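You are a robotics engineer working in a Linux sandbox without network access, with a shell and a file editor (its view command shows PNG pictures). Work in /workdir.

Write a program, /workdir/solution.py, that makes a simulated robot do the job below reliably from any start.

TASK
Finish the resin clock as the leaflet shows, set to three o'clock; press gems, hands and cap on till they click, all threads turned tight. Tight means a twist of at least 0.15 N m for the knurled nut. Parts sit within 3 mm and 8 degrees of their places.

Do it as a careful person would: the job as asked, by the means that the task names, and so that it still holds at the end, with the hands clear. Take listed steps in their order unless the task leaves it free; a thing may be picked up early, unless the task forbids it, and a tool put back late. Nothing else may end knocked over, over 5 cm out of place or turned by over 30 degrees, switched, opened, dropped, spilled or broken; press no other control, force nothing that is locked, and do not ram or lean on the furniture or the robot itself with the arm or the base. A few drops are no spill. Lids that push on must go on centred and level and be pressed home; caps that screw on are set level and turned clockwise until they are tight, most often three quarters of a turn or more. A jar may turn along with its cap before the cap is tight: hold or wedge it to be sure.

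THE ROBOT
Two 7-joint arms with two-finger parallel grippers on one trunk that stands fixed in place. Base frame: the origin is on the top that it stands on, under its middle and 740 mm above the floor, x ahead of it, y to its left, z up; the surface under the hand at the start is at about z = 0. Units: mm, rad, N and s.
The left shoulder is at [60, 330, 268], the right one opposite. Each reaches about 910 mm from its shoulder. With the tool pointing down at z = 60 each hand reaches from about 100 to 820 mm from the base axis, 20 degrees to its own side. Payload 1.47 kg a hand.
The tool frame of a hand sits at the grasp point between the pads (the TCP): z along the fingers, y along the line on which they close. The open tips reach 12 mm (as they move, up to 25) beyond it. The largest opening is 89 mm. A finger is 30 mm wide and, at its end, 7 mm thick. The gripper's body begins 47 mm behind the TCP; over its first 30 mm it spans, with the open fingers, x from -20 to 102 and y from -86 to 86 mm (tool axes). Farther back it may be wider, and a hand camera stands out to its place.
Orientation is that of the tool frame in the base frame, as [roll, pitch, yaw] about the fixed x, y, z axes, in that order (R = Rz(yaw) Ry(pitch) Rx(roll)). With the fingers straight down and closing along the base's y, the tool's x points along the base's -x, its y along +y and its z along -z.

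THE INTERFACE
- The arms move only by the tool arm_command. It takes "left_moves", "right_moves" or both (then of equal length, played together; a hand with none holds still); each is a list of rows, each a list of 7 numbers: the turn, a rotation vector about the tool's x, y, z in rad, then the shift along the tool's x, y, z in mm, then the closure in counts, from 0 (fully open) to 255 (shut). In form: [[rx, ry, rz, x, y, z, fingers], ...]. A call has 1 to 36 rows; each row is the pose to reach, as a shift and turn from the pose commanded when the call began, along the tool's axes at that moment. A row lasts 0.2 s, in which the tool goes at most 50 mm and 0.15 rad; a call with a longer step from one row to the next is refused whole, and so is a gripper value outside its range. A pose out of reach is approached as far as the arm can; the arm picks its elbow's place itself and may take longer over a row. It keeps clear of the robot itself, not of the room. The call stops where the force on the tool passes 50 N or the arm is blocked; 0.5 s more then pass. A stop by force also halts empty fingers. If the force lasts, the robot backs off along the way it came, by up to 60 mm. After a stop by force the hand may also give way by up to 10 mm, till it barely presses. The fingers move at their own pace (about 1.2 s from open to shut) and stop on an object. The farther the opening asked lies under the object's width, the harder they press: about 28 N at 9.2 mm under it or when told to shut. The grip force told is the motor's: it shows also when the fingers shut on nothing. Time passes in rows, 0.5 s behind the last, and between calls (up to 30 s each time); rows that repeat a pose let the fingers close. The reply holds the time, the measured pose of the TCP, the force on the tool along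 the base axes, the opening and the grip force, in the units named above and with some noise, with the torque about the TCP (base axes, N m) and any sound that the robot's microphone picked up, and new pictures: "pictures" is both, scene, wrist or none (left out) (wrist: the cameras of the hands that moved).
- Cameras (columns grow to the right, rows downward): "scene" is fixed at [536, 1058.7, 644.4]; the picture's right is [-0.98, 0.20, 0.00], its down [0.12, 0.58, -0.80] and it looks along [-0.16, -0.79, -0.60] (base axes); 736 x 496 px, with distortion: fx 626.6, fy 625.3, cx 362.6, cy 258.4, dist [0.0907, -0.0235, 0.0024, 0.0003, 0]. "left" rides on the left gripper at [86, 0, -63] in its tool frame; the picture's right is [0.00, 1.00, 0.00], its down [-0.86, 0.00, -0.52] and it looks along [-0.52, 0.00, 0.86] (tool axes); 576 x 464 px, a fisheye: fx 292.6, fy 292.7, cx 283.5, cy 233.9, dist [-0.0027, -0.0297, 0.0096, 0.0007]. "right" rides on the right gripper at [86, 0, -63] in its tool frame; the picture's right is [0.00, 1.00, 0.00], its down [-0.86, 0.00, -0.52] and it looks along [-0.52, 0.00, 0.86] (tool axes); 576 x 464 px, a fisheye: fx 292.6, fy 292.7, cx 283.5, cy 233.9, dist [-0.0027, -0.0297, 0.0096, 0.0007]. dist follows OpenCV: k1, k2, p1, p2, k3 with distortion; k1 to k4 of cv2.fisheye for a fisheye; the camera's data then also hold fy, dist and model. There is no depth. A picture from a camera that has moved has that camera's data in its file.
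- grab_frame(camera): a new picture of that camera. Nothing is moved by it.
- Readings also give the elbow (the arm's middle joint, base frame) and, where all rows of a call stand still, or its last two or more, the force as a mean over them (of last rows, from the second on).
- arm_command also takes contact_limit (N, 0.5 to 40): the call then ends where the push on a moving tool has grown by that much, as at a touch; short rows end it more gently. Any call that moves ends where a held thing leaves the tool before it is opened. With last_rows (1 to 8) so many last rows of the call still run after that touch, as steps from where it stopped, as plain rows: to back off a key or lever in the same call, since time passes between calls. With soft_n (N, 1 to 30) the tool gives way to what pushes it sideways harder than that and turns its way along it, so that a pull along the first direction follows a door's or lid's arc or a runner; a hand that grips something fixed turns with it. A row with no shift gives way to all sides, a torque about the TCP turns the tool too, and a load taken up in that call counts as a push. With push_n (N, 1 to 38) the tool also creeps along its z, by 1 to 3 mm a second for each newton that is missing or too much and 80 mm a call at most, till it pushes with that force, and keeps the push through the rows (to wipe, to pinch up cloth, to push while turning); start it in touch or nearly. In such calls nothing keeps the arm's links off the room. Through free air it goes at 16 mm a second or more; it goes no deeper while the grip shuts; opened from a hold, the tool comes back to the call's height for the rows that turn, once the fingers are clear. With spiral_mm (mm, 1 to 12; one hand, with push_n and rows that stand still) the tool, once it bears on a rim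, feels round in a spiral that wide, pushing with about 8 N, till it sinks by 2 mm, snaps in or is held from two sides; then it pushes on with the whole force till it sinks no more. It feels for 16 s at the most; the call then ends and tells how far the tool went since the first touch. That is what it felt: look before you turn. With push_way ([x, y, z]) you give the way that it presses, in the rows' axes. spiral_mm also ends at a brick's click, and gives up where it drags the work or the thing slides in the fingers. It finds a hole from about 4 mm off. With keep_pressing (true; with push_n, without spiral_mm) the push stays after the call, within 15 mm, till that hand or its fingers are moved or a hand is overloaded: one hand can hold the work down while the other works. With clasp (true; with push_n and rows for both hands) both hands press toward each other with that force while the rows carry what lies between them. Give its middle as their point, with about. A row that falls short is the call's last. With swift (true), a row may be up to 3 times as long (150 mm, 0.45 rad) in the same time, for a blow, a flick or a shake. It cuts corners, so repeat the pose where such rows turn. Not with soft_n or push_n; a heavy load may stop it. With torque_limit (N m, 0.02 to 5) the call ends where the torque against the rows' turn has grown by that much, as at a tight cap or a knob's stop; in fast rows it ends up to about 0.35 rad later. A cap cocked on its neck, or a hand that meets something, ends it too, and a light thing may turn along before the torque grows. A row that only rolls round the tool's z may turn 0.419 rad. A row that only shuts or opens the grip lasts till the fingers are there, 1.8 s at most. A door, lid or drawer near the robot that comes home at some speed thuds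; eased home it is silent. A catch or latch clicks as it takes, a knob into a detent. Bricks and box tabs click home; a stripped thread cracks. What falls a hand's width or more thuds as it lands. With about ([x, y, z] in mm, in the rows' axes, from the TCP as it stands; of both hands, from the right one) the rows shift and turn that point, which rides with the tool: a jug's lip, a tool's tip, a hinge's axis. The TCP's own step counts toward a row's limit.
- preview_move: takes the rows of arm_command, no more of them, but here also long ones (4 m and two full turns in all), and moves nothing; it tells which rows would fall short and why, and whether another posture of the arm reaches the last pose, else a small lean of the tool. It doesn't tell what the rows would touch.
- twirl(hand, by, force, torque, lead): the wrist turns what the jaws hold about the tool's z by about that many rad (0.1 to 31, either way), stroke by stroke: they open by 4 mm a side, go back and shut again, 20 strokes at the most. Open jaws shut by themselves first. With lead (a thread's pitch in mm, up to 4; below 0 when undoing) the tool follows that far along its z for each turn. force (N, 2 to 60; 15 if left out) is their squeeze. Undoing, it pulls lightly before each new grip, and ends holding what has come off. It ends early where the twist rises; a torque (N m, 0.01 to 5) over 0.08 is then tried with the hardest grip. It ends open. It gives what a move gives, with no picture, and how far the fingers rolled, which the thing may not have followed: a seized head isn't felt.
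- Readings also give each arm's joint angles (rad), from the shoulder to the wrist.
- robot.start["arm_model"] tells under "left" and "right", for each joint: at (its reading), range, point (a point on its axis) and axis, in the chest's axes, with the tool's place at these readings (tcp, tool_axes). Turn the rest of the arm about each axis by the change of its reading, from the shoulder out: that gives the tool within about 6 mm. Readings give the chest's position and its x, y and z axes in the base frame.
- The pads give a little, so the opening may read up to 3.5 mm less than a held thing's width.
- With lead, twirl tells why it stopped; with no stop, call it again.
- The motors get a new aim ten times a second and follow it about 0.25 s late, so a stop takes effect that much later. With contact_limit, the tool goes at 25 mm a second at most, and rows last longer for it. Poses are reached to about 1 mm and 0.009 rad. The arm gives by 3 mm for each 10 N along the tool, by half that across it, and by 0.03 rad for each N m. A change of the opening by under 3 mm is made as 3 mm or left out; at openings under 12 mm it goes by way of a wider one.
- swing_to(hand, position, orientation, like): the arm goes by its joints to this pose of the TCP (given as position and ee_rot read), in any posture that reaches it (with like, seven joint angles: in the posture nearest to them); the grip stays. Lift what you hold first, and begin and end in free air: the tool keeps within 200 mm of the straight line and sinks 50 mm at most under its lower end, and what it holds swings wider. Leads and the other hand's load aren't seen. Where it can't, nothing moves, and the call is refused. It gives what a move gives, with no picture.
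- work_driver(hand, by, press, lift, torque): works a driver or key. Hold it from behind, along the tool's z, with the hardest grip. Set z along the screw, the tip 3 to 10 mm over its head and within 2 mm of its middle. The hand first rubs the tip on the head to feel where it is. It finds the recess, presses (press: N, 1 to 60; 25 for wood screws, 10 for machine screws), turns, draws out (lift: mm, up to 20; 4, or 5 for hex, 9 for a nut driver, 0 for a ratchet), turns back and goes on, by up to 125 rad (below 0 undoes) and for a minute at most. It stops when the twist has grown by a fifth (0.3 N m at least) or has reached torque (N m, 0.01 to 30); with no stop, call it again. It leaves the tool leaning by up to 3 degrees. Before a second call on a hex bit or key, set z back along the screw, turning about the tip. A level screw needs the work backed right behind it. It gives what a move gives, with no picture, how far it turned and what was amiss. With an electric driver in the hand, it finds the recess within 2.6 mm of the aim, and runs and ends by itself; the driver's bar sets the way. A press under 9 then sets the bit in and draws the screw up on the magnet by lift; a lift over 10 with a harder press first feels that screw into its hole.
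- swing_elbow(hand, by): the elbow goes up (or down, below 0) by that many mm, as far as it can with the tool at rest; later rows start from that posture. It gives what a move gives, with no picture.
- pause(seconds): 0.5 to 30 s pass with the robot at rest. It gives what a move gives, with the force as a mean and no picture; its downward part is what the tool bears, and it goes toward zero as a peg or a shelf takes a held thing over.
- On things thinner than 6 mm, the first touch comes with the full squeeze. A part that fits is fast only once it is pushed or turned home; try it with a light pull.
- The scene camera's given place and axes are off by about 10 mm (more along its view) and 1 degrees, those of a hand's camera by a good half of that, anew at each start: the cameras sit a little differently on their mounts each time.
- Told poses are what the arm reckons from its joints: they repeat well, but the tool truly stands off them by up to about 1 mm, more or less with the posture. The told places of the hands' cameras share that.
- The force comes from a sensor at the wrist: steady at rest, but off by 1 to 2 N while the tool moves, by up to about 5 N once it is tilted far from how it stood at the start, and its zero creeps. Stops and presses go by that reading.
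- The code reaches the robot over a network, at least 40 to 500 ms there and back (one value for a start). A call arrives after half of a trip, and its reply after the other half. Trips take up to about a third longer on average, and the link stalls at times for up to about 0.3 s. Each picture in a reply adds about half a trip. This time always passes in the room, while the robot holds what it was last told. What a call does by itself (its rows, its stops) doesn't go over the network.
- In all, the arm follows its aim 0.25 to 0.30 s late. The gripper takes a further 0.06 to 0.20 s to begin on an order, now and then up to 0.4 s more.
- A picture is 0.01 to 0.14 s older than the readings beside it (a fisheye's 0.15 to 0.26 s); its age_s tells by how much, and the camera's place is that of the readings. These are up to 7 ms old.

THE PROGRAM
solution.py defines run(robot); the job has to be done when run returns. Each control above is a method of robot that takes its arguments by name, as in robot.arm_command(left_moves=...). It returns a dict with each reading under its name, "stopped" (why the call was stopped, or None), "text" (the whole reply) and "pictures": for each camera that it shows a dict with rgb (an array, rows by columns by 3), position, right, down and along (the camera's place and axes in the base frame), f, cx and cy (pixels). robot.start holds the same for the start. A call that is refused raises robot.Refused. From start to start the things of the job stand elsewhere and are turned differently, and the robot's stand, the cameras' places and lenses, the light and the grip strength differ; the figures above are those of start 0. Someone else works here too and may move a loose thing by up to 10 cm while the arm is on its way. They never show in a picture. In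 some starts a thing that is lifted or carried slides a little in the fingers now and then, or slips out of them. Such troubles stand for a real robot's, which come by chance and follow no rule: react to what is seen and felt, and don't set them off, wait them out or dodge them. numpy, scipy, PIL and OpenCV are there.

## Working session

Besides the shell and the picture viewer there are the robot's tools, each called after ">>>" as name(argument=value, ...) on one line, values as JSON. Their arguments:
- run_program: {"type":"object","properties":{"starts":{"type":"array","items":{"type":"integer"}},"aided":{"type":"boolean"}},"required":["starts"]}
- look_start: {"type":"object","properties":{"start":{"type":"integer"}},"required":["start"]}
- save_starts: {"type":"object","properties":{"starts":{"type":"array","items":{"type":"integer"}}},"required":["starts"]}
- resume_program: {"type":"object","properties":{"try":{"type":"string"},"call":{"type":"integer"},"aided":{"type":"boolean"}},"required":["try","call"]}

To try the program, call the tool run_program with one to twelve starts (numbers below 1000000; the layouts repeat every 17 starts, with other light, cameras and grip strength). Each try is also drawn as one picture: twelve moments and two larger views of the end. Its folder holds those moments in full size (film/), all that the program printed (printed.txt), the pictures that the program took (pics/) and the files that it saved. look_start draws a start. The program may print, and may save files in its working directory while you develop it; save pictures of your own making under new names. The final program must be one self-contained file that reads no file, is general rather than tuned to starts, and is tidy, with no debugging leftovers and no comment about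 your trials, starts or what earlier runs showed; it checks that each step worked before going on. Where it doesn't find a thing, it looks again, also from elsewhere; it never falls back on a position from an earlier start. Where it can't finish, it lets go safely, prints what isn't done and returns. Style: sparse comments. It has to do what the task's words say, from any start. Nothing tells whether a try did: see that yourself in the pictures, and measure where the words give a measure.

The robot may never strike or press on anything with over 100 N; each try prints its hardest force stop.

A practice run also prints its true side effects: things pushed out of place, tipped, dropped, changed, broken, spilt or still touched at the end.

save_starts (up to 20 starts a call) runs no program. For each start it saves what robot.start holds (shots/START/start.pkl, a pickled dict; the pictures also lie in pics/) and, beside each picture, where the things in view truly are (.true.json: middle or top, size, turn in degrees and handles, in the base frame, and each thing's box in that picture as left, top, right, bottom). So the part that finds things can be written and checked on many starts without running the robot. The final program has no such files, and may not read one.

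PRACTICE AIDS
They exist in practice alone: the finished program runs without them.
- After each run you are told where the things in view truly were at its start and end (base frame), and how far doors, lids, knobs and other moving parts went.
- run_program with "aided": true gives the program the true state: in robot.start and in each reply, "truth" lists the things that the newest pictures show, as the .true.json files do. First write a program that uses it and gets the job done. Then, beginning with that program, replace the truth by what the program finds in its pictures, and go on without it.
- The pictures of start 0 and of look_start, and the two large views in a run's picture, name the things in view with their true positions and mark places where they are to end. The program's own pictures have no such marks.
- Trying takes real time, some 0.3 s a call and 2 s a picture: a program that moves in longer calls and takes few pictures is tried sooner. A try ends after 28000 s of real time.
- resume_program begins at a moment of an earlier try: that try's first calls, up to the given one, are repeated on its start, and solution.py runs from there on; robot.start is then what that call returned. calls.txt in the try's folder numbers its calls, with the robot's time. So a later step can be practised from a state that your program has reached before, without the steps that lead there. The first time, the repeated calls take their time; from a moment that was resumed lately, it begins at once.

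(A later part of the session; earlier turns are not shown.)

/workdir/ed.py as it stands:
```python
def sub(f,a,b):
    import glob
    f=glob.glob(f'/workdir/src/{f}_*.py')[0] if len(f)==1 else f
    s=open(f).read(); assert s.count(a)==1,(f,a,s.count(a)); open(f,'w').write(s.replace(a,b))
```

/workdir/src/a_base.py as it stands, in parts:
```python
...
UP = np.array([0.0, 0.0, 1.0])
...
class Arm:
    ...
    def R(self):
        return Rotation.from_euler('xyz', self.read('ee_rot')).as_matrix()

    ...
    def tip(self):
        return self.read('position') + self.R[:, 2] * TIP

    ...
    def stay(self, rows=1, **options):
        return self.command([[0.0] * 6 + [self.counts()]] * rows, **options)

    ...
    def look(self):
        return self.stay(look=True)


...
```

```bash
cd /workdir; cat src/e_look.py src/f_hand.py
```

```text
class Scout:
    """Moves the hands through free air and keeps track of where things are."""

    def __init__(self, rig):
        self.rig, self.room, self.arms = rig, None, []
        self.parked, self.dials, self.bumps = set(), {}, 0

    def go(self, arm, tip, R, skip=None):
        """Travels to a pose and tells whether the hand got there."""
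        for _ in range(2):
            path = self.room.path(arm, tip, R, skip)
            if path and arm.follow(path):
                return True
            if not path:
                break
            if self.rig.reply['stopped']:
                self.bumps += 'force on the tool passed' in self.rig.reply['text']
                if self.bumps > 3:
                    raise Trouble('the hands keep meeting things that they should clear')
                break
            arm.raise_elbow()
        return norm(arm.tip - tip) < 4 and np.linalg.norm(arm.R - R) < 0.1

    def go_best(self, arm, poses, scores):
        """Travels to the best pose that can be reached and returns its index, or None."""
        best = itertools.islice(self.room.ranked(arm, poses, scores), 3)
        return next((i for i in best if self.go(arm, *poses[i])), None)

    def park(self, arm, lanes):
        """Rests an arm where it is least in the way of the points that the other arm needs."""
        def crowding(pose):
            return np.sum(np.maximum(330 - cdist(arm.spheres(pose)[:, :3], lanes).min(1), 0) ** 2) / 5000

        poses, scores = [], []
        for angle, reach, twist in itertools.product(SIDE[arm.side] * np.radians(np.arange(-60, 141, 10)), (280, 400), (-1.5, 0, 1.5)):
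            poses.append((at_height(arm.shoulder + reach * heading(angle), 290), tool(angle + np.pi + twist)))
            scores.append(-crowding(poses[-1]) - 2 * abs(angle) - abs(twist))
        scores = np.where(np.minimum(*self.room.clearance(arm, poses, OPEN)) > 35, scores, -np.inf)
        if arm not in self.parked or -crowding(None) < scores.max() - 6:
            self.straighten(arm)
            self.go_best(arm, poses, scores - scores.max())
            arm.raise_elbow(30)
            self.parked.add(arm)

    def straighten(self, arm):
        """Brings an arm that has wound itself up back to a plain posture, high over the dial."""
        def room(postures):
            poses = [arm.pose_at(angles) for angles in postures]
            return min(np.min(self.room.clearance(arm, poses, OPEN)), *(tip[2] - CARRY for tip, _ in poses))

        if arm.wound():
            out = bearing(self.room.dial.centre - arm.shoulder)
            twist = np.clip(arm.twist(arm.tip, split(arm.R)[0]), -2, 2)
            self.go(arm, at_height(arm.shoulder + 380 * heading(out), 240), tool(out + np.pi + twist))
        if arm.wound():
            arm.lift(200)
            arm.swing(arm.unwinding()[-1:])
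            way = max((arm.unwinding(bend) for bend in (0.0, 0.3, -0.3, 0.6)), key=room)
            if arm.wound() and room(way) > 15:
                arm.swing(way)

    def use(self, arm, *places):
        """Readies an arm for work at some places and takes the other one out of its way."""
        lanes = np.vstack([arm.spheres((at_height(place, 60), TOOL_DOWN))[:, :3] for place in (*places, self.room.dial.centre)])
        for other in self.rig.arms:
            if other is not arm:
                self.park(other, lanes)
        self.parked.discard(arm)
        self.straighten(arm)

    def look_at(self, arm, point, distance, unlike=(), slant=0.0):
        poses, scores = self.room.vantages(arm, point, distance, unlike, slant)
        return None if self.go_best(arm, poses, scores) is None else arm.look()

    def look_closely(self, arm, point, unlike=()):
        arm.opening = OPEN
        return self.look_at(arm, point, 55, unlike, slant=-0.2) or self.look_at(arm, point, 110, unlike)

    def find_dial(self):
        dial, views = rough_dial([View(picture) for picture in self.rig.robot.start['pictures'].values()]), []
        for arm in self.rig.arms:
            arm.move(at_height(arm.tip, 320), arm.R)
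        for swing in (0.0, 1.5, -1.5):
            if dial is None:
                for arm in sorted(self.rig.arms, key=lambda arm: SIDE[arm.side] * arm.tip[1]):
                    arm.move(np.array([300, 200 * SIDE[arm.side], 320]), tool(np.pi + swing * SIDE[arm.side]))
                    views.append(arm.look())
                dial = rough_dial(views)
        if dial is None:
            raise Trouble('the dial was not found')
        self.room = Room(self.rig.arms, dial)
        self.rig.arms.sort(key=lambda arm: apart(arm.shoulder, dial.centre))

    def calibrate(self, arm):
        """Finds the mount and the colour cast of the arm's camera and returns the views taken for it."""
        self.use(arm)
        dial, views = self.room.dial, []
        out = bearing(dial.centre - arm.shoulder)
        middle = arm.shoulder + np.clip(apart(dial.centre, arm.shoulder), 300, 560) * heading(out)
        for stops in (((2.3, 0, 280), (2.3, 70, 140), (0.8, -70, 140), (-0.8, 70, 140), (-2.3, -70, 140)),
                      ((-1.5, 50, 190), (0, 0, 110), (1.5, -50, 190))):
            for twist, aside, height in stops:
                self.go(arm, at_height(middle + aside * dial.axes[0], height), tool(out + np.pi + twist * SIDE[arm.side]))
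                views.append(arm.look())
            result = calibrate(views, dial)
            if result:
                arm.mount, dial = result
                self.dials[arm] = self.room.dial = dial
                views = [View(view.picture, arm.mount) for view in views]
                sky = plane(dial.point(-35, 60, 0), 15, 3.0, DIAL_Z)
                arm.balance = 210 / np.median(np.vstack([view.sample(sky)[view.shows(sky)] for view in views]), 0)
                return [View(view.picture, arm.mount, arm.balance) for view in views]
        return []

    def start(self):
        self.find_dial()
        views = [view for arm in self.rig.arms[::-1] for view in self.calibrate(arm)]
        self.arms = [arm for arm in self.rig.arms if arm in self.dials]
        if not self.arms:
            raise Trouble('the holes of the dial were not found')
        self.survey(views=views)

    def survey(self, thorough=False, views=()):
        """Looks over the whole table and lists the loose parts anew."""
        places = [(-340, -140), (-320, 130), (0, -200), (330, -140), (330, 120)]
        places += [(-540, 0), (540, 0), (-200, -330), (200, -330), (0, 0), (0, 150)] * thorough
        points, views = [self.room.dial.point(right, up, 0) for right, up in places], list(views)
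        arms = self.arms if thorough else self.arms[:1]
        for arm in arms[::-1]:
            mine = [arm.shoulder + np.clip(apart(p, arm.shoulder), 260, 660) * unit(p - arm.shoulder) for p in points
                    if arm is min(arms, key=lambda a: abs(apart(a.shoulder, p) - 480))]
            for point in sorted(mine, key=lambda p: bearing(p - arm.shoulder)):
                self.use(arm, *mine)
                views += self.views_of(arm, point, 230)
        self.room.find_furniture(views)
        self.room.parts = self.room.spot(views, self.room.dial.point(0, -60, 0), 660 if thorough else 560)

    def views_of(self, arm, point, distance):
        arm.opening, views = OPEN, []
        for _ in range(2):
            views += filter(None, [self.look_at(arm, point, distance, views)])
        return views

    def note(self, views, place, half):
        """Adds what the views show around a place to the list of parts and returns it."""
        seen = [part for part in self.room.spot(views, place, half) if apart(part.middle, place) < half]
        self.room.parts = [old for old in self.room.parts if not any(
            new.kind.colour == old.kind.colour and new.covers(old.middle) for new in seen)] + seen
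        return seen

    def search(self, arm, place):
        """Looks from higher up for what has strayed from a place."""
        self.note(self.views_of(arm, at_height(place, 0), 210), place, 220)

    def measure(self, views, part):
        return identify(self.room.without_neighbours(views, part), part.middle, [part.kind], self.room.floors(part.middle))

    def examine(self, arm, part, first):
        """Adds close views to a first one till it is clear how a part lies; None if it isn't there."""
        views, colour, place, axis, found = [first], part.kind.colour, part.middle, part.R[:, 2], None
        self.room.parts.remove(part)
        while len(views) < 5 and not (found and found.margin > 40):
            view = self.look_closely(arm, place, views)
            if view is None:
                break
            views.append(view)
            if len(views) == 2:
                near = [other for other in self.note(views, place, 60) if other.kind.colour == colour]
                if not near:
                    return None
                part = min(near, key=lambda other: apart(other.middle, place))
                self.room.parts.remove(part)
                place = part.middle
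            found = self.measure(views, part)
        found = found or self.measure(views, part)
        if not found.plausible():
            return None
        # The nut's faces look alike, so it is taken to lie the way it was left.
        self.room.parts.append(found.overturned() if found.kind is NUT and found.R[:, 2] @ axis < 0 else found)
        return self.room.parts[-1]


class Grip:
    """A way to take a part and the change of lean that sets it down as wanted."""

    def __init__(self, part, yaw, lean, across, swing=0.0):
        self.part, self.lean, self.swing = part, lean, swing
        self.R = tool(yaw, lean)
        rested = Part(part.kind, 0, 0, 0, part.tilt - abs(swing), 0)
        before, after = (height - across * np.sin(a) - 15 * abs(np.sin(a)) - 1.2
                         for height, a in ((part.middle[2] - part.floor, lean), (rested.middle[2], lean + swing)))
        self.depth = min(part.kind.depth, before / np.cos(lean))
        self.fall = max(self.depth * np.cos(lean + swing) - after, 0)
        self.tip = part.middle + self.R @ [-across, 0, self.depth]
        self.score = 5 * (self.depth - part.kind.depth) - 0.8 * abs(across) - 4 * self.fall * (2 if part.kind.height > 15 else 1)
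        self.opening = part.kind.width + 10
        spare = before - self.depth * np.cos(lean)
        self.seats = part.tilt == 0 and (lean == 0 or part.kind in GEMS.values() and spare > 3.3)


def plain_grips(part):
    """Grips that keep a part as it lies."""
    for angle, lean, across in itertools.product(around(24), (0, 0.2, -0.2, 0.4, -0.4), (0, 4, -4, 8, -8)):
        if part.kind is ROSETTE:
            if across or abs(wrap(angle, np.pi / 4)) > 0.01:
                continue
            angle += np.pi / 8
        skew = abs(np.sin(angle)) * (part.kind.bladed or np.sin(part.tilt) > 0.01)
        grip = Grip(part, part.yaw + angle, lean, across)
        grip.score -= 40 * abs(lean) + 12 * (lean != 0) + 8 * (part.tilt == 0 and not grip.seats)
        grip.score -= 30 * skew + 12 * (part.kind.bladed and np.cos(angle) > 0)
        if not (part.kind.bladed and skew > 0.75):
            yield grip


def turning_grips(part):
    """Leaning grips with which a part can be set down upright, or at least on its side or its point."""
    if part.tilt < 1.65:
        change = part.tilt - RIGHTS_ITSELF * part.kind.squat
    else:
        change = 1.74 if part.kind.bladed else part.tilt - np.pi / 2
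    for yaw, way, across in itertools.product(part.yaw + around(16 if np.sin(part.tilt) < 0.01 else 1), (1, -1), range(-12, 13)):
        for steep in np.arange(0.3, 1.06, 0.125):
            lean = steep if way > 0 else steep - change
            if -0.7 < steep - change <= 0.2:
                grip = Grip(part, yaw + (way < 0) * np.pi, lean, across, -way * change)
                grip.score += 0.7 * abs(across)
                yield grip


class Handler(Scout):
    """Takes parts and sets them down."""

    def __init__(self, rig):
        super().__init__(rig)
        self.failures = []

    def choose(self, arm, grips, variety=0):
        """The best of the grips that leaves room for the fingers and can be reached, or None."""
        grips = [grip for grip in grips if grip.depth > -1 and grip.fall < 9]
        if not grips:
            return None
        part, poses = grips[0].part, [(grip.tip, grip.R) for grip in grips]
        _, narrow, wide = np.minimum.accumulate([self.room.clearance(arm, poses, part.kind.width + play, part)[0]
                                                    for play in (0, 6, 12)])
        arm.opening = part.kind.width + 12
        fingers, rest = np.maximum(wide, narrow - 1.5), self.room.access(arm, poses, arm.opening, part)
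        scores = np.minimum(fingers, 4) * 5 + np.minimum(rest, 20) + [grip.score for grip in grips]
        for grip in (grip for by, grip in self.failures if by is arm and apart(grip.tip, part.middle) < 25):
            scores -= [35 * (norm(R[:, 2] - grip.R[:, 2]) < 0.1) * (1 + (R[:, 0] @ grip.R[:, 0] > 0.9)) for _, R in poses]
        scores = np.where((fingers > -3) & (rest > 3), scores + variety * self.rig.chance.random(len(grips)), -np.inf)
        for i in self.room.ranked(arm, poses, scores, part, hovering(poses)):
            grips[i].opening = part.kind.width + (12 if wide[i] > min(2, narrow[i] - 1.5) else 6)
            return grips[i]
        return None

    def touch(self, arm, tip, R, force=4.0):
        """Creeps toward a pose till something is felt; returns the way left."""
        arm.move(tip, R, step=1.5, contact_limit=force)
        return float(norm(arm.tip - tip))

    def take(self, arm, grip):
        """Grips a part and lifts it; tells whether the hand holds it."""
        part, R = grip.part, grip.R
        arm.opening = grip.opening
        if not self.go(arm, grip.tip - HOVER * R[:, 2], R, part):
            self.failures.append((arm, grip))
            return False
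        patch = Patch(*self.room.without_neighbours([arm.look()], part), part.middle, part.kind)
        seen = polish(part.shifted(0, 0, 0), [patch], (1.5, 0.7, 0.3))
        if patch.match(seen) < 0.2 or apart(seen.middle, part.middle) > 4:
            return False
        shift = (seen.middle - part.middle) * 0.6
        tip = grip.tip + shift
        if arm.move(tip - 16 * R[:, 2], R, step=10, contact_limit=8):
            arm.settle(tip - 16 * R[:, 2], R)
            if self.touch(arm, tip, R, 5) < 3:
                arm.settle(tip, R)
                arm.seize(grip, part.middle + shift)
                self.room.parts.remove(part)
                if 6 < arm.gap < part.kind.width + (6 if part.tilt else 2):
                    arm.move(arm.tip + 25 * UP, R, step=8)
                    return arm.holds()
        self.failures.append((arm, grip))
        self.let_go(arm, grip.opening)
        self.search(arm, part.middle)
        return False

    def let_go(self, arm, opening):
        arm.grip(opening)
        arm.load = None
        arm.move(arm.tip - 30 * arm.R[:, 2], arm.R, step=8)

    def free_places(self, arm, kind):
        """Places on the bare table with room around them, and how handy each is."""
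        main = self.arms[0]
        points = plane(self.room.dial.centre, 560, 35.0, 10).reshape(-1, 3)
        room = self.room.distance(arm, points) - kind.length
        merit = np.minimum(room, 130) / 6 - sum(np.abs(apart(points, a.shoulder) - 490) for a in {arm, main}) / 12
        merit -= sum(np.maximum(330 - apart(points, shoulder), 0) for shoulder in SHOULDER.values()) / 8
        merit -= np.maximum(arm.shoulder[0] - points[:, 0], 0) / 7
        merit = np.where((room > 25) & self.room.on_table(points, 110) & (self.room.floor(points) == 0), merit, -np.inf)
        best = np.argsort(-merit)[:60]
        return points[best], merit[best]

    def placings(self, arm, swing, handy):
        """How the load could lie after a change of lean, the poses for that and their scores; if handy, for the next grip too."""
        load, main = arm.load, self.arms[0]
        grip, kind, tilt = load.grip, load.kind, load.grip.part.tilt - abs(swing)
        parts, poses, scores = [], [], []
        for (place, merit), yaw in itertools.product(zip(*self.free_places(arm, kind)), around(12)):
            R = tool(yaw, grip.lean + swing)
            axes = R @ load.turn
            parts.append(Part(kind, *place[:2], bearing(axes[:, 2] if np.sin(tilt) > 0.01 else axes[:, 0] * np.cos(tilt)), tilt, 0))
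            poses.append((parts[-1].middle + grip.fall * bool(swing) * UP - R @ load.middle, R))
            scores.append(merit - self.rig.chance.random())
        room = np.minimum(self.room.clearance(arm, poses, kind.width + 14)[0], self.room.access(arm, poses, kind.width + 14))
        if handy and (tilt > RIGHTS_ITSELF + 0.01 or kind.bladed):
            flat = kind.bladed and tilt < np.pi / 2
            nexts = [(part.lowered(0.0).middle + 25 * UP, tool(part.yaw + np.pi)) if flat else
                     (part.middle + 25 * UP, tool(part.yaw, 1.05)) for part in parts]
            room = np.minimum(room, self.room.access(main, nexts, kind.width + 12) - 15)
            scores = np.array(scores) - [main.strain(tip, R) + 4 * abs(main.twist(tip, split(R)[0])) for tip, R in nexts]
        return parts, poses, np.where(room > 0, scores + np.minimum(room, 20), -np.inf)

    def set_down(self, arm):
        """Sets the load down in the open, where there's room turned as planned and handy for the next grip."""
        kind, planned = arm.load.kind, arm.load.grip.swing
        for swing, handy in ((planned, True), (planned, False), (0.0, False)):
            self.straighten(arm)
            parts, poses, scores = self.placings(arm, swing, handy)
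            entries = [(tip + 20 * UP, R) for tip, R in poses]
            for i in self.room.ranked(arm, poses, scores, None, entries):
                tip, R = poses[i]
                if self.go(arm, *entries[i]) and arm.holds():
                    arm.settle(tip + 6 * UP, R)
                    arm.move(tip - 4 * UP, R, step=0.7, contact_limit=2.5)
                    self.room.parts.append(self.lay_flat(arm, parts[i]) if kind.bladed and swing else parts[i])
                    self.room.parts[-1].match = 1.0
                    return self.let_go(arm, kind.width + 14)
                if not arm.holds():
                    return self.recover(arm)
                self.straighten(arm)
        raise Trouble(f'no place to set the {kind.name} down')

    def lay_flat(self, arm, part):
        """Lowers the hub of a hand that stands on its point, so that it pivots in the fingers."""
        yaw, lean = split(arm.R)[0], arm.load.grip.lean + arm.load.grip.swing
        arc = [(part.lowered(s * part.tilt), tool(yaw, s * lean)) for s in np.linspace(0.95, 0.05, 19)]
        arm.follow([(low.middle - R @ arm.load.middle, R) for low, R in arc], contact_limit=20)
        return part.lowered(0.0)

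    def topple(self, arm, part, variety):
        """Tips a hand that stands on its edge over with the fingertips, top side up if there's room."""
        ways = [heading(part.yaw + angle) for angle in (0, 0, np.pi, np.pi)]
        poses = [(part.middle + 18 * way + 5 * UP, tool(part.yaw + side * np.pi / 2)) for way, side in zip(ways, (1, -1, 1, -1))]
        arm.opening = SHUT
        room = np.minimum(self.room.clearance(arm, poses, SHUT, part)[0], self.room.access(arm, poses, SHUT, part))
        scores = np.minimum(room, 10) - [0, 0, 12, 12] + 4 * variety * self.rig.chance.random(4)
        i = self.go_best(arm, hovering(poses), np.where(room > 0, scores, -np.inf))
        if i is not None:
            tip, R = poses[i]
            if self.touch(arm, tip, R) < 3:
                self.touch(arm, tip - 17 * ways[i], R)
            arm.move(arm.tip + 30 * UP, R)
        return i is not None

    def recover(self, arm):
        """Looks for a part that has left the fingers."""
        arm.load = None
        self.search(arm, arm.tip)
```

```bash
cd /workdir; cat src/g_job.py; cat build.py; cat debug_tail.py
```

```text
class Step:
    """A part's place on the clock: the height of its foot when seated and when it first meets its seat."""

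    def __init__(self, kind, seat, entry, hour=None, straddle=None):
        self.kind, self.seat, self.entry, self.hour, self.straddle = kind, seat, entry, hour, straddle
        self.is_gem, self.snaps = kind in GEMS.values(), straddle is not None
        self.name = f'{kind.name} at {hour}' if hour else kind.name

    def part(self, dial):
        place = dial.holes()[self.hour % 12] if self.is_gem else dial.centre
        return Part(self.kind, *place[:2], dial.toward(self.hour or 12), 0.0, self.seat)


HOURS = {'black': (12, 3, 6, 9), 'red': (1, 2), 'orange': (4, 5), 'purple': (10, 11), 'green': (7, 8)}
STEPS = [Step(GEMS[colour], DIAL_Z - 8, DIAL_Z, hour, SHUT) for colour, hours in HOURS.items() for hour in hours] + [
    Step(ROSETTE, DIAL_Z, SPINDLE_TOP), Step(NUT, 44.5, SPINDLE_TOP), Step(HOUR_HAND, 51, SPINDLE_TOP, 3, 10),
    Step(MINUTE_HAND, 61, SPINDLE_TOP, 12, 9), Step(CAP, 70, SPINDLE_TOP, None, SHUT)]


class Job(Handler):
    def seatings(self, arm, step, middle, turned, lean):
        """Poses that hold a load in its place on the clock, and how good each is."""
        goal = step.part(self.dials[arm])
        held = bearing((tool(0, lean) @ turned)[:, 0])
        yaws = goal.yaw - held + around(1 if step.kind.bladed else 8 if step.kind is ROSETTE else 24)
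        poses = [(goal.middle - tool(yaw, lean) @ middle, tool(yaw, lean)) for yaw in yaws]
        room = self.room.clearance(arm, poses, step.kind.width + 12)[1]
        scores = np.minimum(room, 30) - [5 * abs(arm.twist(tip, yaw)) for (tip, _), yaw in zip(poses, yaws)]
        return poses, np.where(room > 3, scores, -np.inf)

    def candidate(self, kind, tried):
        """The likeliest part of a kind; places that were tried before count against it."""
        for thorough, overdue in ((False, 6), (True, 10)):
            if len(tried) == overdue or not any(part.kind is kind for part in self.room.parts):
                self.survey(thorough)
        parts = [part for part in self.room.parts if part.kind is kind]
        if not parts:
            raise Trouble(f'the {kind.name} was not found')
        return max(parts, key=lambda part: part.match - 0.15 * sum(apart(place, part.middle) < 20 for place in tried))

    def fetch(self, step, part, attempt):
        """One move toward holding a part upright for a step; returns the arm once it does."""
        for arm in self.arms:
            if arm is not self.arms[0] and apart(arm.shoulder, part.middle) > 760:
                continue
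            self.use(arm, part.middle, step.part(self.room.dial).middle)
            view = self.look_closely(arm, part.middle)
            if view is None:
                continue
            place, part = part.middle, self.examine(arm, part, view)
            if part is None:
                return self.search(arm, place)
            if part.kind is not step.kind:
                return None
            if part.spin:
                if self.topple(arm, part, attempt):
                    return None
                continue
            grip = (part.tilt and attempt % 5 < 4 and self.choose(arm, turning_grips(part), attempt)
                    or self.choose(arm, plain_grips(part), attempt))
            if grip:
                break
        else:
            return self.failures.clear()
        if not self.take(arm, grip):
            return self.recover(arm) if arm.load else None
        return arm if grip.seats else self.set_down(arm)

    def find_hole(self, arm, hour, R):
        """Where a hole is now, since the dial has play on its stand."""
        expected = self.dials[arm].holes()[hour % 12]
        if self.go(arm, at_height(expected + 30 * heading(split(R)[0]), 75), R):
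            view = arm.look()
            spots = view.hit(dark_spots(view, expected, 20), DIAL_Z)
            if len(spots) and apart(spots, expected).min() < 8:
                return spots[apart(spots, expected).argmin()]
        return expected

    def insert(self, arm, step, tip, R):
        """Lowers the load into its seat and tells whether it went in."""
        above = tip + (step.entry - step.seat + 4) * UP
        if not (self.go(arm, above + 8 * UP, R) and arm.holds()):
            return False
        arm.settle(above, R, 0.5)
        caught, down = tip[2] + min(5, step.entry - step.seat - 2), (R.T @ -UP).tolist()
        for _ in range(3):
            self.touch(arm, at_height(arm.tip, tip[2] - 3), R)
            rim = arm.tip[2]
            for options in ({}, {'spiral_mm': 4}):
                if arm.tip[2] > caught and not self.rig.clicked:
                    arm.stay(3, push_n=10, push_way=down, **options)
            if self.rig.clicked or not caught < arm.tip[2] < rim - 1.5:
                break
        # A hand can't be turned once it has clicked, so it is pressed only after a look.
        if step.snaps and not step.kind.bladed and arm.tip[2] < caught and not self.rig.clicked:
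            arm.stay(5, push_n=14, push_way=down)
        return self.rig.clicked or arm.tip[2] < caught

    def inspect(self, arm, step):
        """The part as it is seen to sit on the clock, or None if it isn't there."""
        goal, views = step.part(self.dials[arm]), []
        turns = np.radians(np.arange(-40, 41)) if len(step.kind.yaws) > 1 else [0]
        for _ in range(3):
            views += filter(None, [self.look_at(arm, goal.middle, 70, views)])
            patches = [Patch(view, goal.middle, step.kind) for view in views]
            if patches:
                centred = max((polish(goal.shifted(0, 0, a), patches, ()) for a in turns), key=lambda part: part.score)
                part = polish(centred, patches, (1.5, 0.7, 0.3))
                if np.mean([patch.match(part) for patch in patches]) > 0.25 and apart(part.middle, goal.middle) < 6:
                    return part.shifted(0, 0, centred.yaw - part.yaw)
        return None

    def align(self, arm, step, part, error):
        """Turns a part that sits on the spindle back by its error; a hand is led where its blade is widest."""
        if step.kind.bladed:
            reach, half = step.kind.blade[1]
            width, closed, z, angles = 2 * half, 2 * half + 1, step.seat - 9, around(2)
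        else:
            reach, width, closed, z, angles = 0, step.kind.width, SHUT, step.seat + 1.5, around(8) + np.pi / 8
        arm.opening, spoke = width + 14, reach * heading(part.yaw)
        poses = [(at_height(part.middle + spoke, SPINDLE_TOP + 15), tool(part.yaw + angle)) for angle in angles]
        scores = np.minimum(self.room.clearance(arm, poses, arm.opening)[1], 20) - [
            5 * abs(arm.twist(tip, split(R)[0])) for tip, R in poses]
        i = self.go_best(arm, poses, scores)
        if i is None:
            return
        tip, R = at_height(poses[i][0], z), poses[i][1]
        arm.settle(*poses[i])
        if self.touch(arm, tip, R) < 3:
            arm.grip(closed)
            arcs = [turn(-s * error * UP) for s in np.linspace(0.25, 1, 4)]
            poses = [(tip - spoke + arc @ spoke, arc @ R) for arc in arcs]
            if arm.follow(poses, contact_limit=10):
                arm.settle(*poses[-1], 0.5)
        arm.grip(width + 14)
        arm.lift(SPINDLE_TOP + 15, step=8)

    def press(self, arm, step, place):
        """Presses on a part with the fingertips, harder and harder, till it clicks."""
        top, yaw = at_height(place, step.seat + step.kind.height), split(arm.R)[0]
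        above = at_height(top, max(top[2] + 12, step.entry + 6))
        poses = [(above, tool(yaw + angle)) for angle in around(8)]
        arm.opening = step.straddle
        scores = np.minimum(self.room.clearance(arm, poses, 10)[1], 20) - 5 * np.abs(wrap(around(8)))
        if self.go_best(arm, poses, scores) is None:
            return
        R = tool(split(arm.R)[0])
        arm.settle(above, R, 0.9 if step.straddle == SHUT else 0.6)
        self.touch(arm, top - 3 * UP, R)
        for force in (14, 22, 30, 38):
            if not self.rig.clicked:
                arm.stay(5, push_n=force)
        for _ in range(6):
            if not self.rig.clicked and not self.rig.reply['stopped'] and norm(arm.read('wrist_force')) < 45:
                arm.move(arm.tip - UP, arm.R)
        arm.move(at_height(arm.tip, top[2] + 8), R, step=4)
        self.let_go(arm, 30)

    def upside_down(self, arm, step, place):
        """Feels for the top of the nut; upside down, it slides past the start of the thread."""
        top, R = step.seat + NUT.height, tool(split(arm.R)[0])
        arm.opening = 14
        if not self.go(arm, at_height(place, SPINDLE_TOP + 10), R):
            return False
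        arm.settle(at_height(place, SPINDLE_TOP + 3), R)
        self.touch(arm, at_height(place, top - 7), R)
        felt = arm.tip[2]
        arm.lift(SPINDLE_TOP + 10, step=8)
        return felt < top - 2

    def take_off(self, arm, place):
        """Takes an upside-down nut off the spindle and sets it down to be turned over."""
        grip = Grip(Part(NUT, *place[:2], 0.0, np.pi, DIAL_Z + ROSETTE.height), split(arm.R)[0], 0.0, 0.0)
        arm.grip(grip.opening)
        self.touch(arm, grip.tip, grip.R)
        arm.seize(grip, grip.part.middle)
        arm.lift(SPINDLE_TOP + 15, step=5)
        return self.set_down(arm)

    def tighten(self, arm, step, place):
        """Turns the nut down till it is tight, with the fingertips clear of the rosette."""
        arm.opening, turns = NUT.width + 12, 0
        if not self.go(arm, at_height(place, SPINDLE_TOP + 10), tool(split(arm.R)[0])):
            return False
        for _ in range(12):
            arm.opening = NUT.width + 12
            arm.stay()
            arm.settle(at_height(place, max(step.seat + 2.5 - 0.75 * turns, 43.7)), tool(split(arm.R)[0]))
            reply = self.rig.call('twirl', hand=arm.side, by=2 * np.pi, torque=0.25, lead=0.75)
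            turns += reply['fingers rolled'] / (2 * np.pi)
            if 'rose to the torque' in reply['text'] and arm.gap > NUT.width:
                break
        else:
            turns = None
        self.let_go(arm, NUT.width + 12)
        return turns is not None

    def mount(self, arm, step):
        """Puts the load in its place and makes it fast; tells whether that worked."""
        load, goal = arm.load, step.part(self.dials[arm])
        self.straighten(arm)
        poses, scores = self.seatings(arm, step, load.middle, load.turn, load.grip.lean)
        index = next(self.room.ranked(arm, poses, scores), None)
        self.rig.clicked = False
        for attempt in range(0 if index is None else 2):
            tip, R = poses[index]
            if step.is_gem:
                tip = tip + (self.find_hole(arm, step.hour, R) - goal.middle) * [1, 1, 0]
            if arm.holds() and self.insert(arm, step, tip, R):
                break
            if not arm.holds():
                if step.is_gem or apart(arm.tip, goal.middle) > 60:
                    return self.recover(arm)
                self.let_go(arm, step.kind.width + 12)
                return self.finish(arm, step, goal.middle)
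            arm.lift(tip[2] + step.entry - step.seat + 12, step=5)
        else:
            if index is None and arm is self.arms[0]:
                self.arms.reverse()
            return self.set_down(arm)
        place = arm.tip + arm.R @ load.middle
        self.let_go(arm, max(step.kind.width + 12, arm.gap))
        return self.finish(arm, step, place)

    def finish(self, arm, step, place):
        """Checks a part that has been let go of, turns it and makes it fast as needed."""
        goal = step.part(self.dials[arm])
        for attempt in range(7):
            part = self.inspect(arm, step)
            error = wrap(part.yaw - goal.yaw, np.pi / 4 if step.kind is ROSETTE else 2 * np.pi) if part else 0
            if step.snaps and self.rig.clicked:
                if abs(error) > np.radians(9):
                    break
                return True
            if part is None or step.is_gem and attempt == 3:
                return self.search(arm, place)
            if abs(error) > np.radians(2.5 + 0.5 * attempt):
                self.align(arm, step, part, error)
            elif step.snaps:
                self.press(arm, step, part.middle if attempt else (place + part.middle) / 2)
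            elif step.kind is NUT and attempt == 0 and self.upside_down(arm, step, place):
                return self.take_off(arm, place)
            elif step.kind is ROSETTE or self.tighten(arm, step, place):
                return True
        raise Trouble(f'the {step.name} is on but not fast or not straight')

    def effort(self, arm, step):
        """How awkward the place of a step is for an arm."""
        reach = apart(arm.shoulder, step.part(self.room.dial).middle)
        return 4 * max(235 - reach, 0) + max(reach - 600, 0) + 60 * self.rig.arms.index(arm)

    def work(self, todo):
        self.start()
        while todo:
            step, tried = todo[0], []
            self.arms.sort(key=lambda arm: self.effort(arm, step))
            self.failures.clear()
            for attempt in range(18):
                part = self.candidate(step.kind, tried)
                tried.append(part.middle)
                arm = self.fetch(step, part, attempt)
                if arm and self.mount(arm, step):
                    break
            else:
                raise Trouble(f'the {step.name} would not go on')
            self.room.mounted.append(todo.pop(0).part(self.room.dial))

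    def withdraw(self):
        """Lowers what is still held onto what lies below, lets go and lifts the hands clear."""
        for arm in self.rig.arms:
            if arm.holds():
                arm.move(at_height(arm.tip, 0), arm.R, step=4, contact_limit=4)
                self.let_go(arm, arm.gap + 10)
            arm.lift(200)


def run(robot):
    job, todo = Job(Rig(robot)), list(STEPS)
    try:
        job.work(todo)
    except (Trouble, robot.Refused) as trouble:
        print(f'Stopped: {trouble}. Not done: {", ".join(step.name for step in todo)}.')
    job.withdraw()
import sys, glob
def source(parts=None):
    return ''.join(open(f).read() for f in sorted(glob.glob('/workdir/src/[a-h]_*.py')) if parts is None or f.split('/')[-1][0] in parts)
if __name__ == '__main__':
    text = source() + (open('/workdir/debug_tail.py').read() if 'debug' in sys.argv else '')
    compile(text, 'solution', 'exec')
    open('/workdir/solution.py', 'w').write(text)


# ---- development logging ----
import time as _time, pickle as _pickle, functools as _ft, traceback as _tb
np.set_printoptions(suppress=True, precision=1, linewidth=200)
_log = open('log.txt', 'w', buffering=1); _S = {'n': 0, 'depth': 0, 't0': _time.time(), 'cases': [], 'truth': []}
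def _say(*a): print('  ' * _S['depth'] + ' '.join(str(x) for x in a), file=_log)
def _d(x):
    if isinstance(x, Part): return f'<{x.kind.name} {x.middle} yaw {np.degrees(x.yaw) % 360:.0f} tilt {np.degrees(x.tilt):.0f}{'+-'[int(x.spin<0)]*bool(x.spin)} fl {x.floor:.0f} m {x.match:.2f} s {x.score:.0f} mg {x.margin:.0f}>'
    if isinstance(x, Grip): return f'<grip {x.part.kind.name} yaw {np.degrees(split(x.R)[0]) % 360:.0f} lean {x.lean:.2f} swing {x.swing:.2f} depth {x.depth:.1f} tip {x.tip} open {x.opening}>'
    if isinstance(x, Arm): return x.side[0]
    if isinstance(x, Step): return x.name
    if isinstance(x, np.ndarray): return str(x) if x.ndim == 1 else ''
    if isinstance(x, (list, tuple)): return ' '.join(_d(y) for y in x)
    return '' if isinstance(x, View) or hasattr(x, '__next__') else str(x)
def _wrap(cls, name):
    f = getattr(cls, name, None)
    if f is None: return
    @_ft.wraps(f)
    def g(self, *a, **k):
        _say(f'> {name} #{_S["n"]}', _d(a)); _S['depth'] += 1
        try: r = f(self, *a, **k)
        finally: _S['depth'] -= 1
        if name == 'press': r = self.rig.clicked
        _say(f'< {name}', _d(r), f'[{_time.time() - _S["t0"]:.0f}s]')
        if name == 'survey':
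            for p in self.room.parts: _say('   ', _d(p))
        if name in ('examine', 'inspect') and r is not None:
            t = [t for t in _S['truth'] if apart(t['centre'], r.middle) < (45 if r.kind.bladed else 15)]
            _say('   truth', [(x['name'], x['centre'], x['yaw'], x['tilt']) for x in t])
        if name in ('recover', 'set_down', 'search', 'align', 'topple', 'lay_flat', 'take_off') or name in ('press', 'take', 'mount', 'insert', 'inspect') and not r or name == 'survey' and _S['n'] > 160:
            _S.setdefault('events', []).append(name + ('' if r is None else '+' if r else '-'))
        return r
    setattr(cls, name, g)
for _n in 'survey calibrate search examine choose take set_down recover fetch find_hole insert press tighten mount inspect align finish topple lay_flat upside_down take_off'.split(): _wrap(Job, _n)
_call = Rig.call
def _logged(self, name, **a):
    if _S['n'] > 2200 or _time.time() - _S['t0'] > 5000: raise RuntimeError('watchdog')
    r = _call(self, name, **a); _S['n'] += 1
    if r.get('truth'): _S['truth'] = r['truth']
    for arm in self.arms:
        h = arm.side
        if h + '_moves' in a or a.get('hand') == h:
            o = {k: v for k, v in a.items() if k not in ('left_moves', 'right_moves', 'hand', 'push_way') and v != 'none'}
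            extra = [l[:150] for l in r['text'].split('\n') if l.startswith(('heard', 'stopped')) or 'reach' in l or 'went since' in l or 'twist' in l or 'rolled' in l]
            extra = [l for l in extra if 'changed by as much' not in l] + ['TOUCH'] * any('changed by as much' in l for l in extra)
            _say(f". #{_S['n']} {r['t']:.0f}", h[0], name if name != 'arm_command' else '', o or '', arm.tip, 'F', arm.read('wrist_force'), 'g', arm.gap, *(['q', arm.read('joint angles')] if np.abs(arm.read('joint angles')[[2,4]]).max()>.7 else []), *(lambda e: [f'e{e:.0f}'] * int(e > 60))(norm(arm.read('elbow') - arm.elbow(arm.tip, arm.R))), *extra * (name != 'swing_elbow'))
    return r
Rig.call = _logged
_identify = identify
def identify(views, place, kinds, floors, upright=False):
    r = _identify(views, place, kinds, floors, upright)
    if not upright and len(kinds) == 1:
        _S['cases'].append(([(cv2.imencode('.png', v.rgb)[1], {k: x for k, x in v.picture.items() if k != 'rgb'}, v.p, v.R, v.balance, v.gap) for v in views], place, kinds[0].name, floors, _S['truth']))
    return r
_run = run
def run(robot):
    try: _run(robot)
    except Exception: print(_tb.format_exc()[-900:])
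    print('events', ' '.join(_S.get('events', [])), f'calls {_S["n"]} {_time.time() - _S["t0"]:.0f}s')
    if robot.start.get('truth'): _pickle.dump(_S['cases'], open('cases.pkl', 'wb'))

_path, _reaches, _insert = Room.path, Arm.reaches, Job.insert
def _p(self, *a, **k):
    r = _path(self, *a, **k)
    if r is None: _say('! no path', a[1])
    return r
def _r(self, poses):
    r = _reaches(self, poses)
    if not r: _say('! no reach', poses[-1][0], _S.get('why', ''))
    return r
Room.path, Arm.reaches = _p, _r
_touch = Job.touch
def _t(self, arm, tip, R, *a):
    if arm.load and _S['truth'] and arm.load is not _S.get('load'):
        _S['load'] = arm.load; arm.look(); m = arm.tip + arm.R @ arm.load.middle
        _say('! held', [(x['name'], arm.R.T @ (x['centre'] - m), x['yaw'], x['tilt']) for x in _S['truth'] if x['centre'][2] > m[2] - 9 and apart(x['centre'], m) < (45 if arm.load.kind.bladed else 12)])
    return _touch(self, arm, tip, R, *a)
Job.touch = _t
_swing = Arm.swing
def _u(self, q):
    _swing(self, q); _S.setdefault('events', []).append('swing' + '+-'[int(self.wound())]); _say('! swing', q[-1], self.wound())
Arm.swing = _u
_straighten = Job.straighten
def _st(self, arm):
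    _straighten(self, arm)
    if arm.wound(): _S.setdefault('events', []).append('wound'); _say('! still wound')
Job.straighten = _st
_init = Rig.__init__
def _i(self, robot):
    _init(self, robot)
    class R:
        def __getattr__(s, n): return getattr(robot, n)
        def preview_move(s, **k):
            r = robot.preview_move(**k); _S['why'] = r['text'].split('(row')[-1][:110]; return r
    self.robot = R()
Rig.__init__ = _i
```

```bash
cd /workdir; grep -n "hour hand" runs/057_start65/log.txt | head -20; awk '/> insert .*hour hand/{p=1} p{print; n++} n>22{exit}' runs/057_start65/log.txt | cut -c1-230
```

```text
83:    <hour hand [ 181.7 -578.4    4.5] yaw 97 tilt 0 fl 0 m 0.80 s 569 mg 631>
936:> fetch #577 hour hand at 3 <hour hand [ 181.7 -578.4    4.5] yaw 97 tilt 0 fl 0 m 0.80 s 569 mg 631> 0
939:  > examine #579 r <hour hand [ 181.7 -578.4    4.5] yaw 97 tilt 0 fl 0 m 0.80 s 569 mg 631> 
943:  < examine <hour hand [ 181.4 -578.1    4.5] yaw 97 tilt 0 fl 0 m 0.91 s 839 mg 508> [1242s]
944:     truth [('hour hand', [178.0, -553.0, 5.0], 97.0, 0)]
946:  < choose <grip hour hand yaw 262 lean 0.00 swing 0.00 depth 2.0 tip [ 181.4 -578.1    2.5] open 28> [1243s]
947:  > take #582 r <grip hour hand yaw 262 lean 0.00 swing 0.00 depth 2.0 tip [ 181.4 -578.1    2.5] open 28>
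958:> mount #590 r hour hand at 3
961:  > insert #592 r hour hand at 3 [ 361.8 -269.7   53.6] 
967:    ! held [('hour hand', array([23.7, -5.3,  0.4]), -89.0, 0)]
974:  > finish #602 r hour hand at 3 [ 361.5 -269.2   55.4]
975:    > inspect #602 r hour hand at 3
978:    < inspect <hour hand [ 361.7 -267.6   55.5] yaw 275 tilt 0 fl 51 m 0.00 s 0 mg 0> [1290s]
979:       truth [('pink rosette', [360.0, -270.0, 36.0], 133.0, 0), ('knurled nut', [360.0, -270.0, 44.0], 136.0, 0), ('hour hand', [362.0, -294.0, 56.0], -85.0, 0)]
1025:       truth [('pink rosette', [360.0, -270.0, 36.0], 133.0, 0), ('knurled nut', [360.0, -270.0, 44.0], 136.0, 0), ('hour hand', [362.0, -294.0, 56.0], -85.0, 0), ('minute hand', [396.0, -268.0, 63.0], -88.0, 5)]
1045:       truth [('pink rosette', [360.0, -270.0, 36.0], 133.0, 0), ('knurled nut', [360.0, -270.0, 44.0], 136.0, 0), ('hour hand', [362.0, -294.0, 56.0], -85.0, 0), ('minute hand', [396.0, -271.0, 63.0], -91.0, 5)]
1062:       truth [('pink rosette', [360.0, -270.0, 36.0], 133.0, 0), ('knurled nut', [360.0, -270.0, 44.0], 136.0, 0), ('hour hand', [362.0, -294.0, 56.0], -85.0, 0), ('minute hand', [396.0, -270.0, 65.0], -90.0, 0)]
  > insert #592 r hour hand at 3 [ 361.8 -269.7   53.6] 
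    . #593 1444 r   [ 407.3 -259.4  193.4] F [-0.2 -0.4  0.9] g 15.2
    . #594 1447 r   [ 382.4 -265.1  148.7] F [ 0.  -0.3  1. ] g 15.2
    . #595 1450 r   [ 361.5 -270.3   90.2] F [-0.1 -0.3  0.7] g 15.2
    . #596 1451 r   [ 361.8 -269.9   82.3] F [-0.2 -0.3  0.8] g 15.2
    . #597 1452 r  {'pictures': 'wrist'} [ 361.9 -269.6   82.5] F [ 0.  -0.5  0.9] g 15.2
    ! held [('hour hand', array([23.7, -5.3,  0.4]), -89.0, 0)]
    . #598 1456 r  {'contact_limit': 4.0} [ 362.1 -269.5   61.9] F [ 0.  -0.4  0.9] g 15.2 TOUCH
    . #599 1458 r  {'push_n': 10} [ 362.1 -269.3   61. ] F [-5.   0.   9.6] g 15.2
    . #600 1460 r  {'push_n': 10, 'spiral_mm': 4} [ 361.6 -269.1   53.5] F [ 0.4 -0.1  1. ] g 15.2 the right tool went since the first touch: [-1.5, 0.3, -7.6] heard: snap stopped in row 3 (right hand): it sank and bears again, or
  < insert True [1284s]
  . #601 1462 r   [ 361.5 -269.1   53.5] F [ 0.2 -0.3  0.5] g 28.0
  . #602 1464 r   [ 360.5 -269.    83.3] F [ 0.  -0.6  1. ] g 28.0
  > finish #602 r hour hand at 3 [ 361.5 -269.2   55.4]
    > inspect #602 r hour hand at 3
      . #603 1466 r   [ 361.5 -269.7  125.7] F [ 0.  -0.5  0.8] g 28.0 e62
      . #604 1466 r  {'pictures': 'wrist'} [ 361.6 -269.6  125.6] F [-0.1 -0.4  0.9] g 28.0 e62
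    < inspect <hour hand [ 361.7 -267.6   55.5] yaw 275 tilt 0 fl 51 m 0.00 s 0 mg 0> [1290s]
       truth [('pink rosette', [360.0, -270.0, 36.0], 133.0, 0), ('knurled nut', [360.0, -270.0, 44.0], 136.0, 0), ('hour hand', [362.0, -294.0, 56.0], -85.0, 0)]
  < finish True [1290s]
< mount True [1290s]
> fetch #604 minute hand at 12 <minute hand [ 388.5 -669.5    4.5] yaw 70 tilt 0 fl 0 m 0.71 s 486 mg 366> 0
  . #605 1471 r   [ 381.  -684.7   82.5] F [-0.3 -0.8  1.3] g 88.4
```

```bash
cd /workdir; for d in runs/056_* runs/057_*; do echo $d $(awk '/> insert .*(hour|minute) hand/{p=1} p&&/push_n/{printf "%s ", ($0 ~ /spiral/ ? "S" : "p")} /< insert/{if(p)printf "| "; p=0}' $d/log.txt); done
```

```text
runs/056_start355 p | |
runs/056_start400 | |
runs/056_start49 p S | p S |
runs/056_start495 | |
runs/056_start504 | |
runs/056_start508 | |
runs/056_start511 | |
runs/056_start516 | |
runs/056_start556
runs/056_start66 | p S |
runs/057_start556 | |
runs/057_start63 | p |
runs/057_start64 | p S |
runs/057_start65 p S | p S |
runs/057_start67 p | p |
runs/057_start68 | p S |
runs/057_start71 | |
runs/057_start73 | |
runs/057_start75 p | p S |
runs/057_start76 | |
```

```bash
cd /workdir; cp -r src src_v5; python3 - <<'E'
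from ed import sub
sub('g', """        caught, down = tip[2] + min(5, step.entry - step.seat - 2), (R.T @ -UP).tolist()
""", """        caught, down = tip[2] + min(5, step.entry - step.seat - 2), (R.T @ -UP).tolist()
        # A hand can't be turned once it has clicked, so it is pressed home only after a look.
        force = 6 if step.kind.bladed else 10
""")
sub('g', "arm.stay(3, push_n=10, push_way=down, **options)", "arm.stay(3, push_n=force, push_way=down, **options)")
sub('g', """        # A hand can't be turned once it has clicked, so it is pressed only after a look.
""", "")
E
python3 build.py debug; sed -n '/def insert/,/def inspect/p' src/g_job.py; ls shots | head -30; ls shots/1; cat shots/1/pics/*scene*.true.json 2>/dev/null | head -c 1500
```

```text
    def insert(self, arm, step, tip, R):
        """Lowers the load into its seat and tells whether it went in."""
        above = tip + (step.entry - step.seat + 4) * UP
        if not (self.go(arm, above + 8 * UP, R) and arm.holds()):
            return False
        arm.settle(above, R, 0.5)
        caught, down = tip[2] + min(5, step.entry - step.seat - 2), (R.T @ -UP).tolist()
        # A hand can't be turned once it has clicked, so it is pressed home only after a look.
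        force = 6 if step.kind.bladed else 10
        for _ in range(3):
            self.touch(arm, at_height(arm.tip, tip[2] - 3), R)
            rim = arm.tip[2]
            for options in ({}, {'spiral_mm': 4}):
                if arm.tip[2] > caught and not self.rig.clicked:
                    arm.stay(3, push_n=force, push_way=down, **options)
            if self.rig.clicked or not caught < arm.tip[2] < rim - 1.5:
                break
        if step.snaps and not step.kind.bladed and arm.tip[2] < caught and not self.rig.clicked:
            arm.stay(5, push_n=14, push_way=down)
        return self.rig.clicked or arm.tip[2] < caught

    def inspect(self, arm, step):
0
1
10
100
11
117
12
13
134
14
15
151
16
168
185
2
202
219
236
253
270
287
3
304
32
321
338
355
4
400
pics
start.pkl
{"time_s": 0.0, "things": [{"name": "pink rosette", "centre": [426.0, -507.0, 4.0], "size": [45.0, 45.0, 8.0], "yaw": 118.0, "tilt": 0, "foot_top_z": [0.0, 8.0], "box": [455, 164, 473, 178]}, {"name": "red gem", "centre": [457.0, -25.0, 11.0], "size": [18.0, 18.0, 21.0], "yaw": 90.0, "tilt": 0, "foot_top_z": [0.0, 21.0], "box": [282, 242, 291, 250]}, {"name": "red gem", "centre": [475.0, 24.0, 11.0], "size": [18.0, 18.0, 21.0], "yaw": -170.0, "tilt": 0, "foot_top_z": [0.0, 21.0], "box": [258, 246, 268, 255]}, {"name": "black gem", "centre": [283.0, 222.0, 11.0], "size": [22.0, 22.0, 21.0], "yaw": 31.0, "tilt": 0, "foot_top_z": [0.0, 21.0], "box": [207, 358, 221, 372]}, {"name": "orange gem", "centre": [99.0, -201.0, 11.0], "size": [18.0, 18.0, 21.0], "yaw": -2.0, "tilt": 0, "foot_top_z": [0.0, 21.0], "box": [447, 321, 456, 331]}, {"name": "orange gem", "centre": [66.0, -164.0, 11.0], "size": [18.0, 18.0, 21.0], "yaw": 119.0, "tilt": 0, "foot_top_z": [0.0, 21.0], "box": [443, 342, 452,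 352]}, {"name": "black gem", "centre": [244.0, 109.0, 17.0], "size": [22.0, 22.0, 21.0], "yaw": -90.0, "tilt": 0, "foot_top_z": [6.0, 27.0], "box": [270, 342, 283, 355]}, {"name": "green gem", "centre": [471.0, 145.0, 11.0], "size": [18.0, 18.0, 21.0], "yaw": -116.0, "tilt": 0, "foot_top_z": [0.0, 21.0], "box": [207, 272, 216, 282]}, {"name": "green gem", "centre": [304.0, -80.0, 11.0], "size": [18.0, 18.0, 21.0], "yaw": 95.0, "tilt": 0, "foot_top_z": [0.0, 21.0], "box": [340, 277, 349, 287]}, {
```

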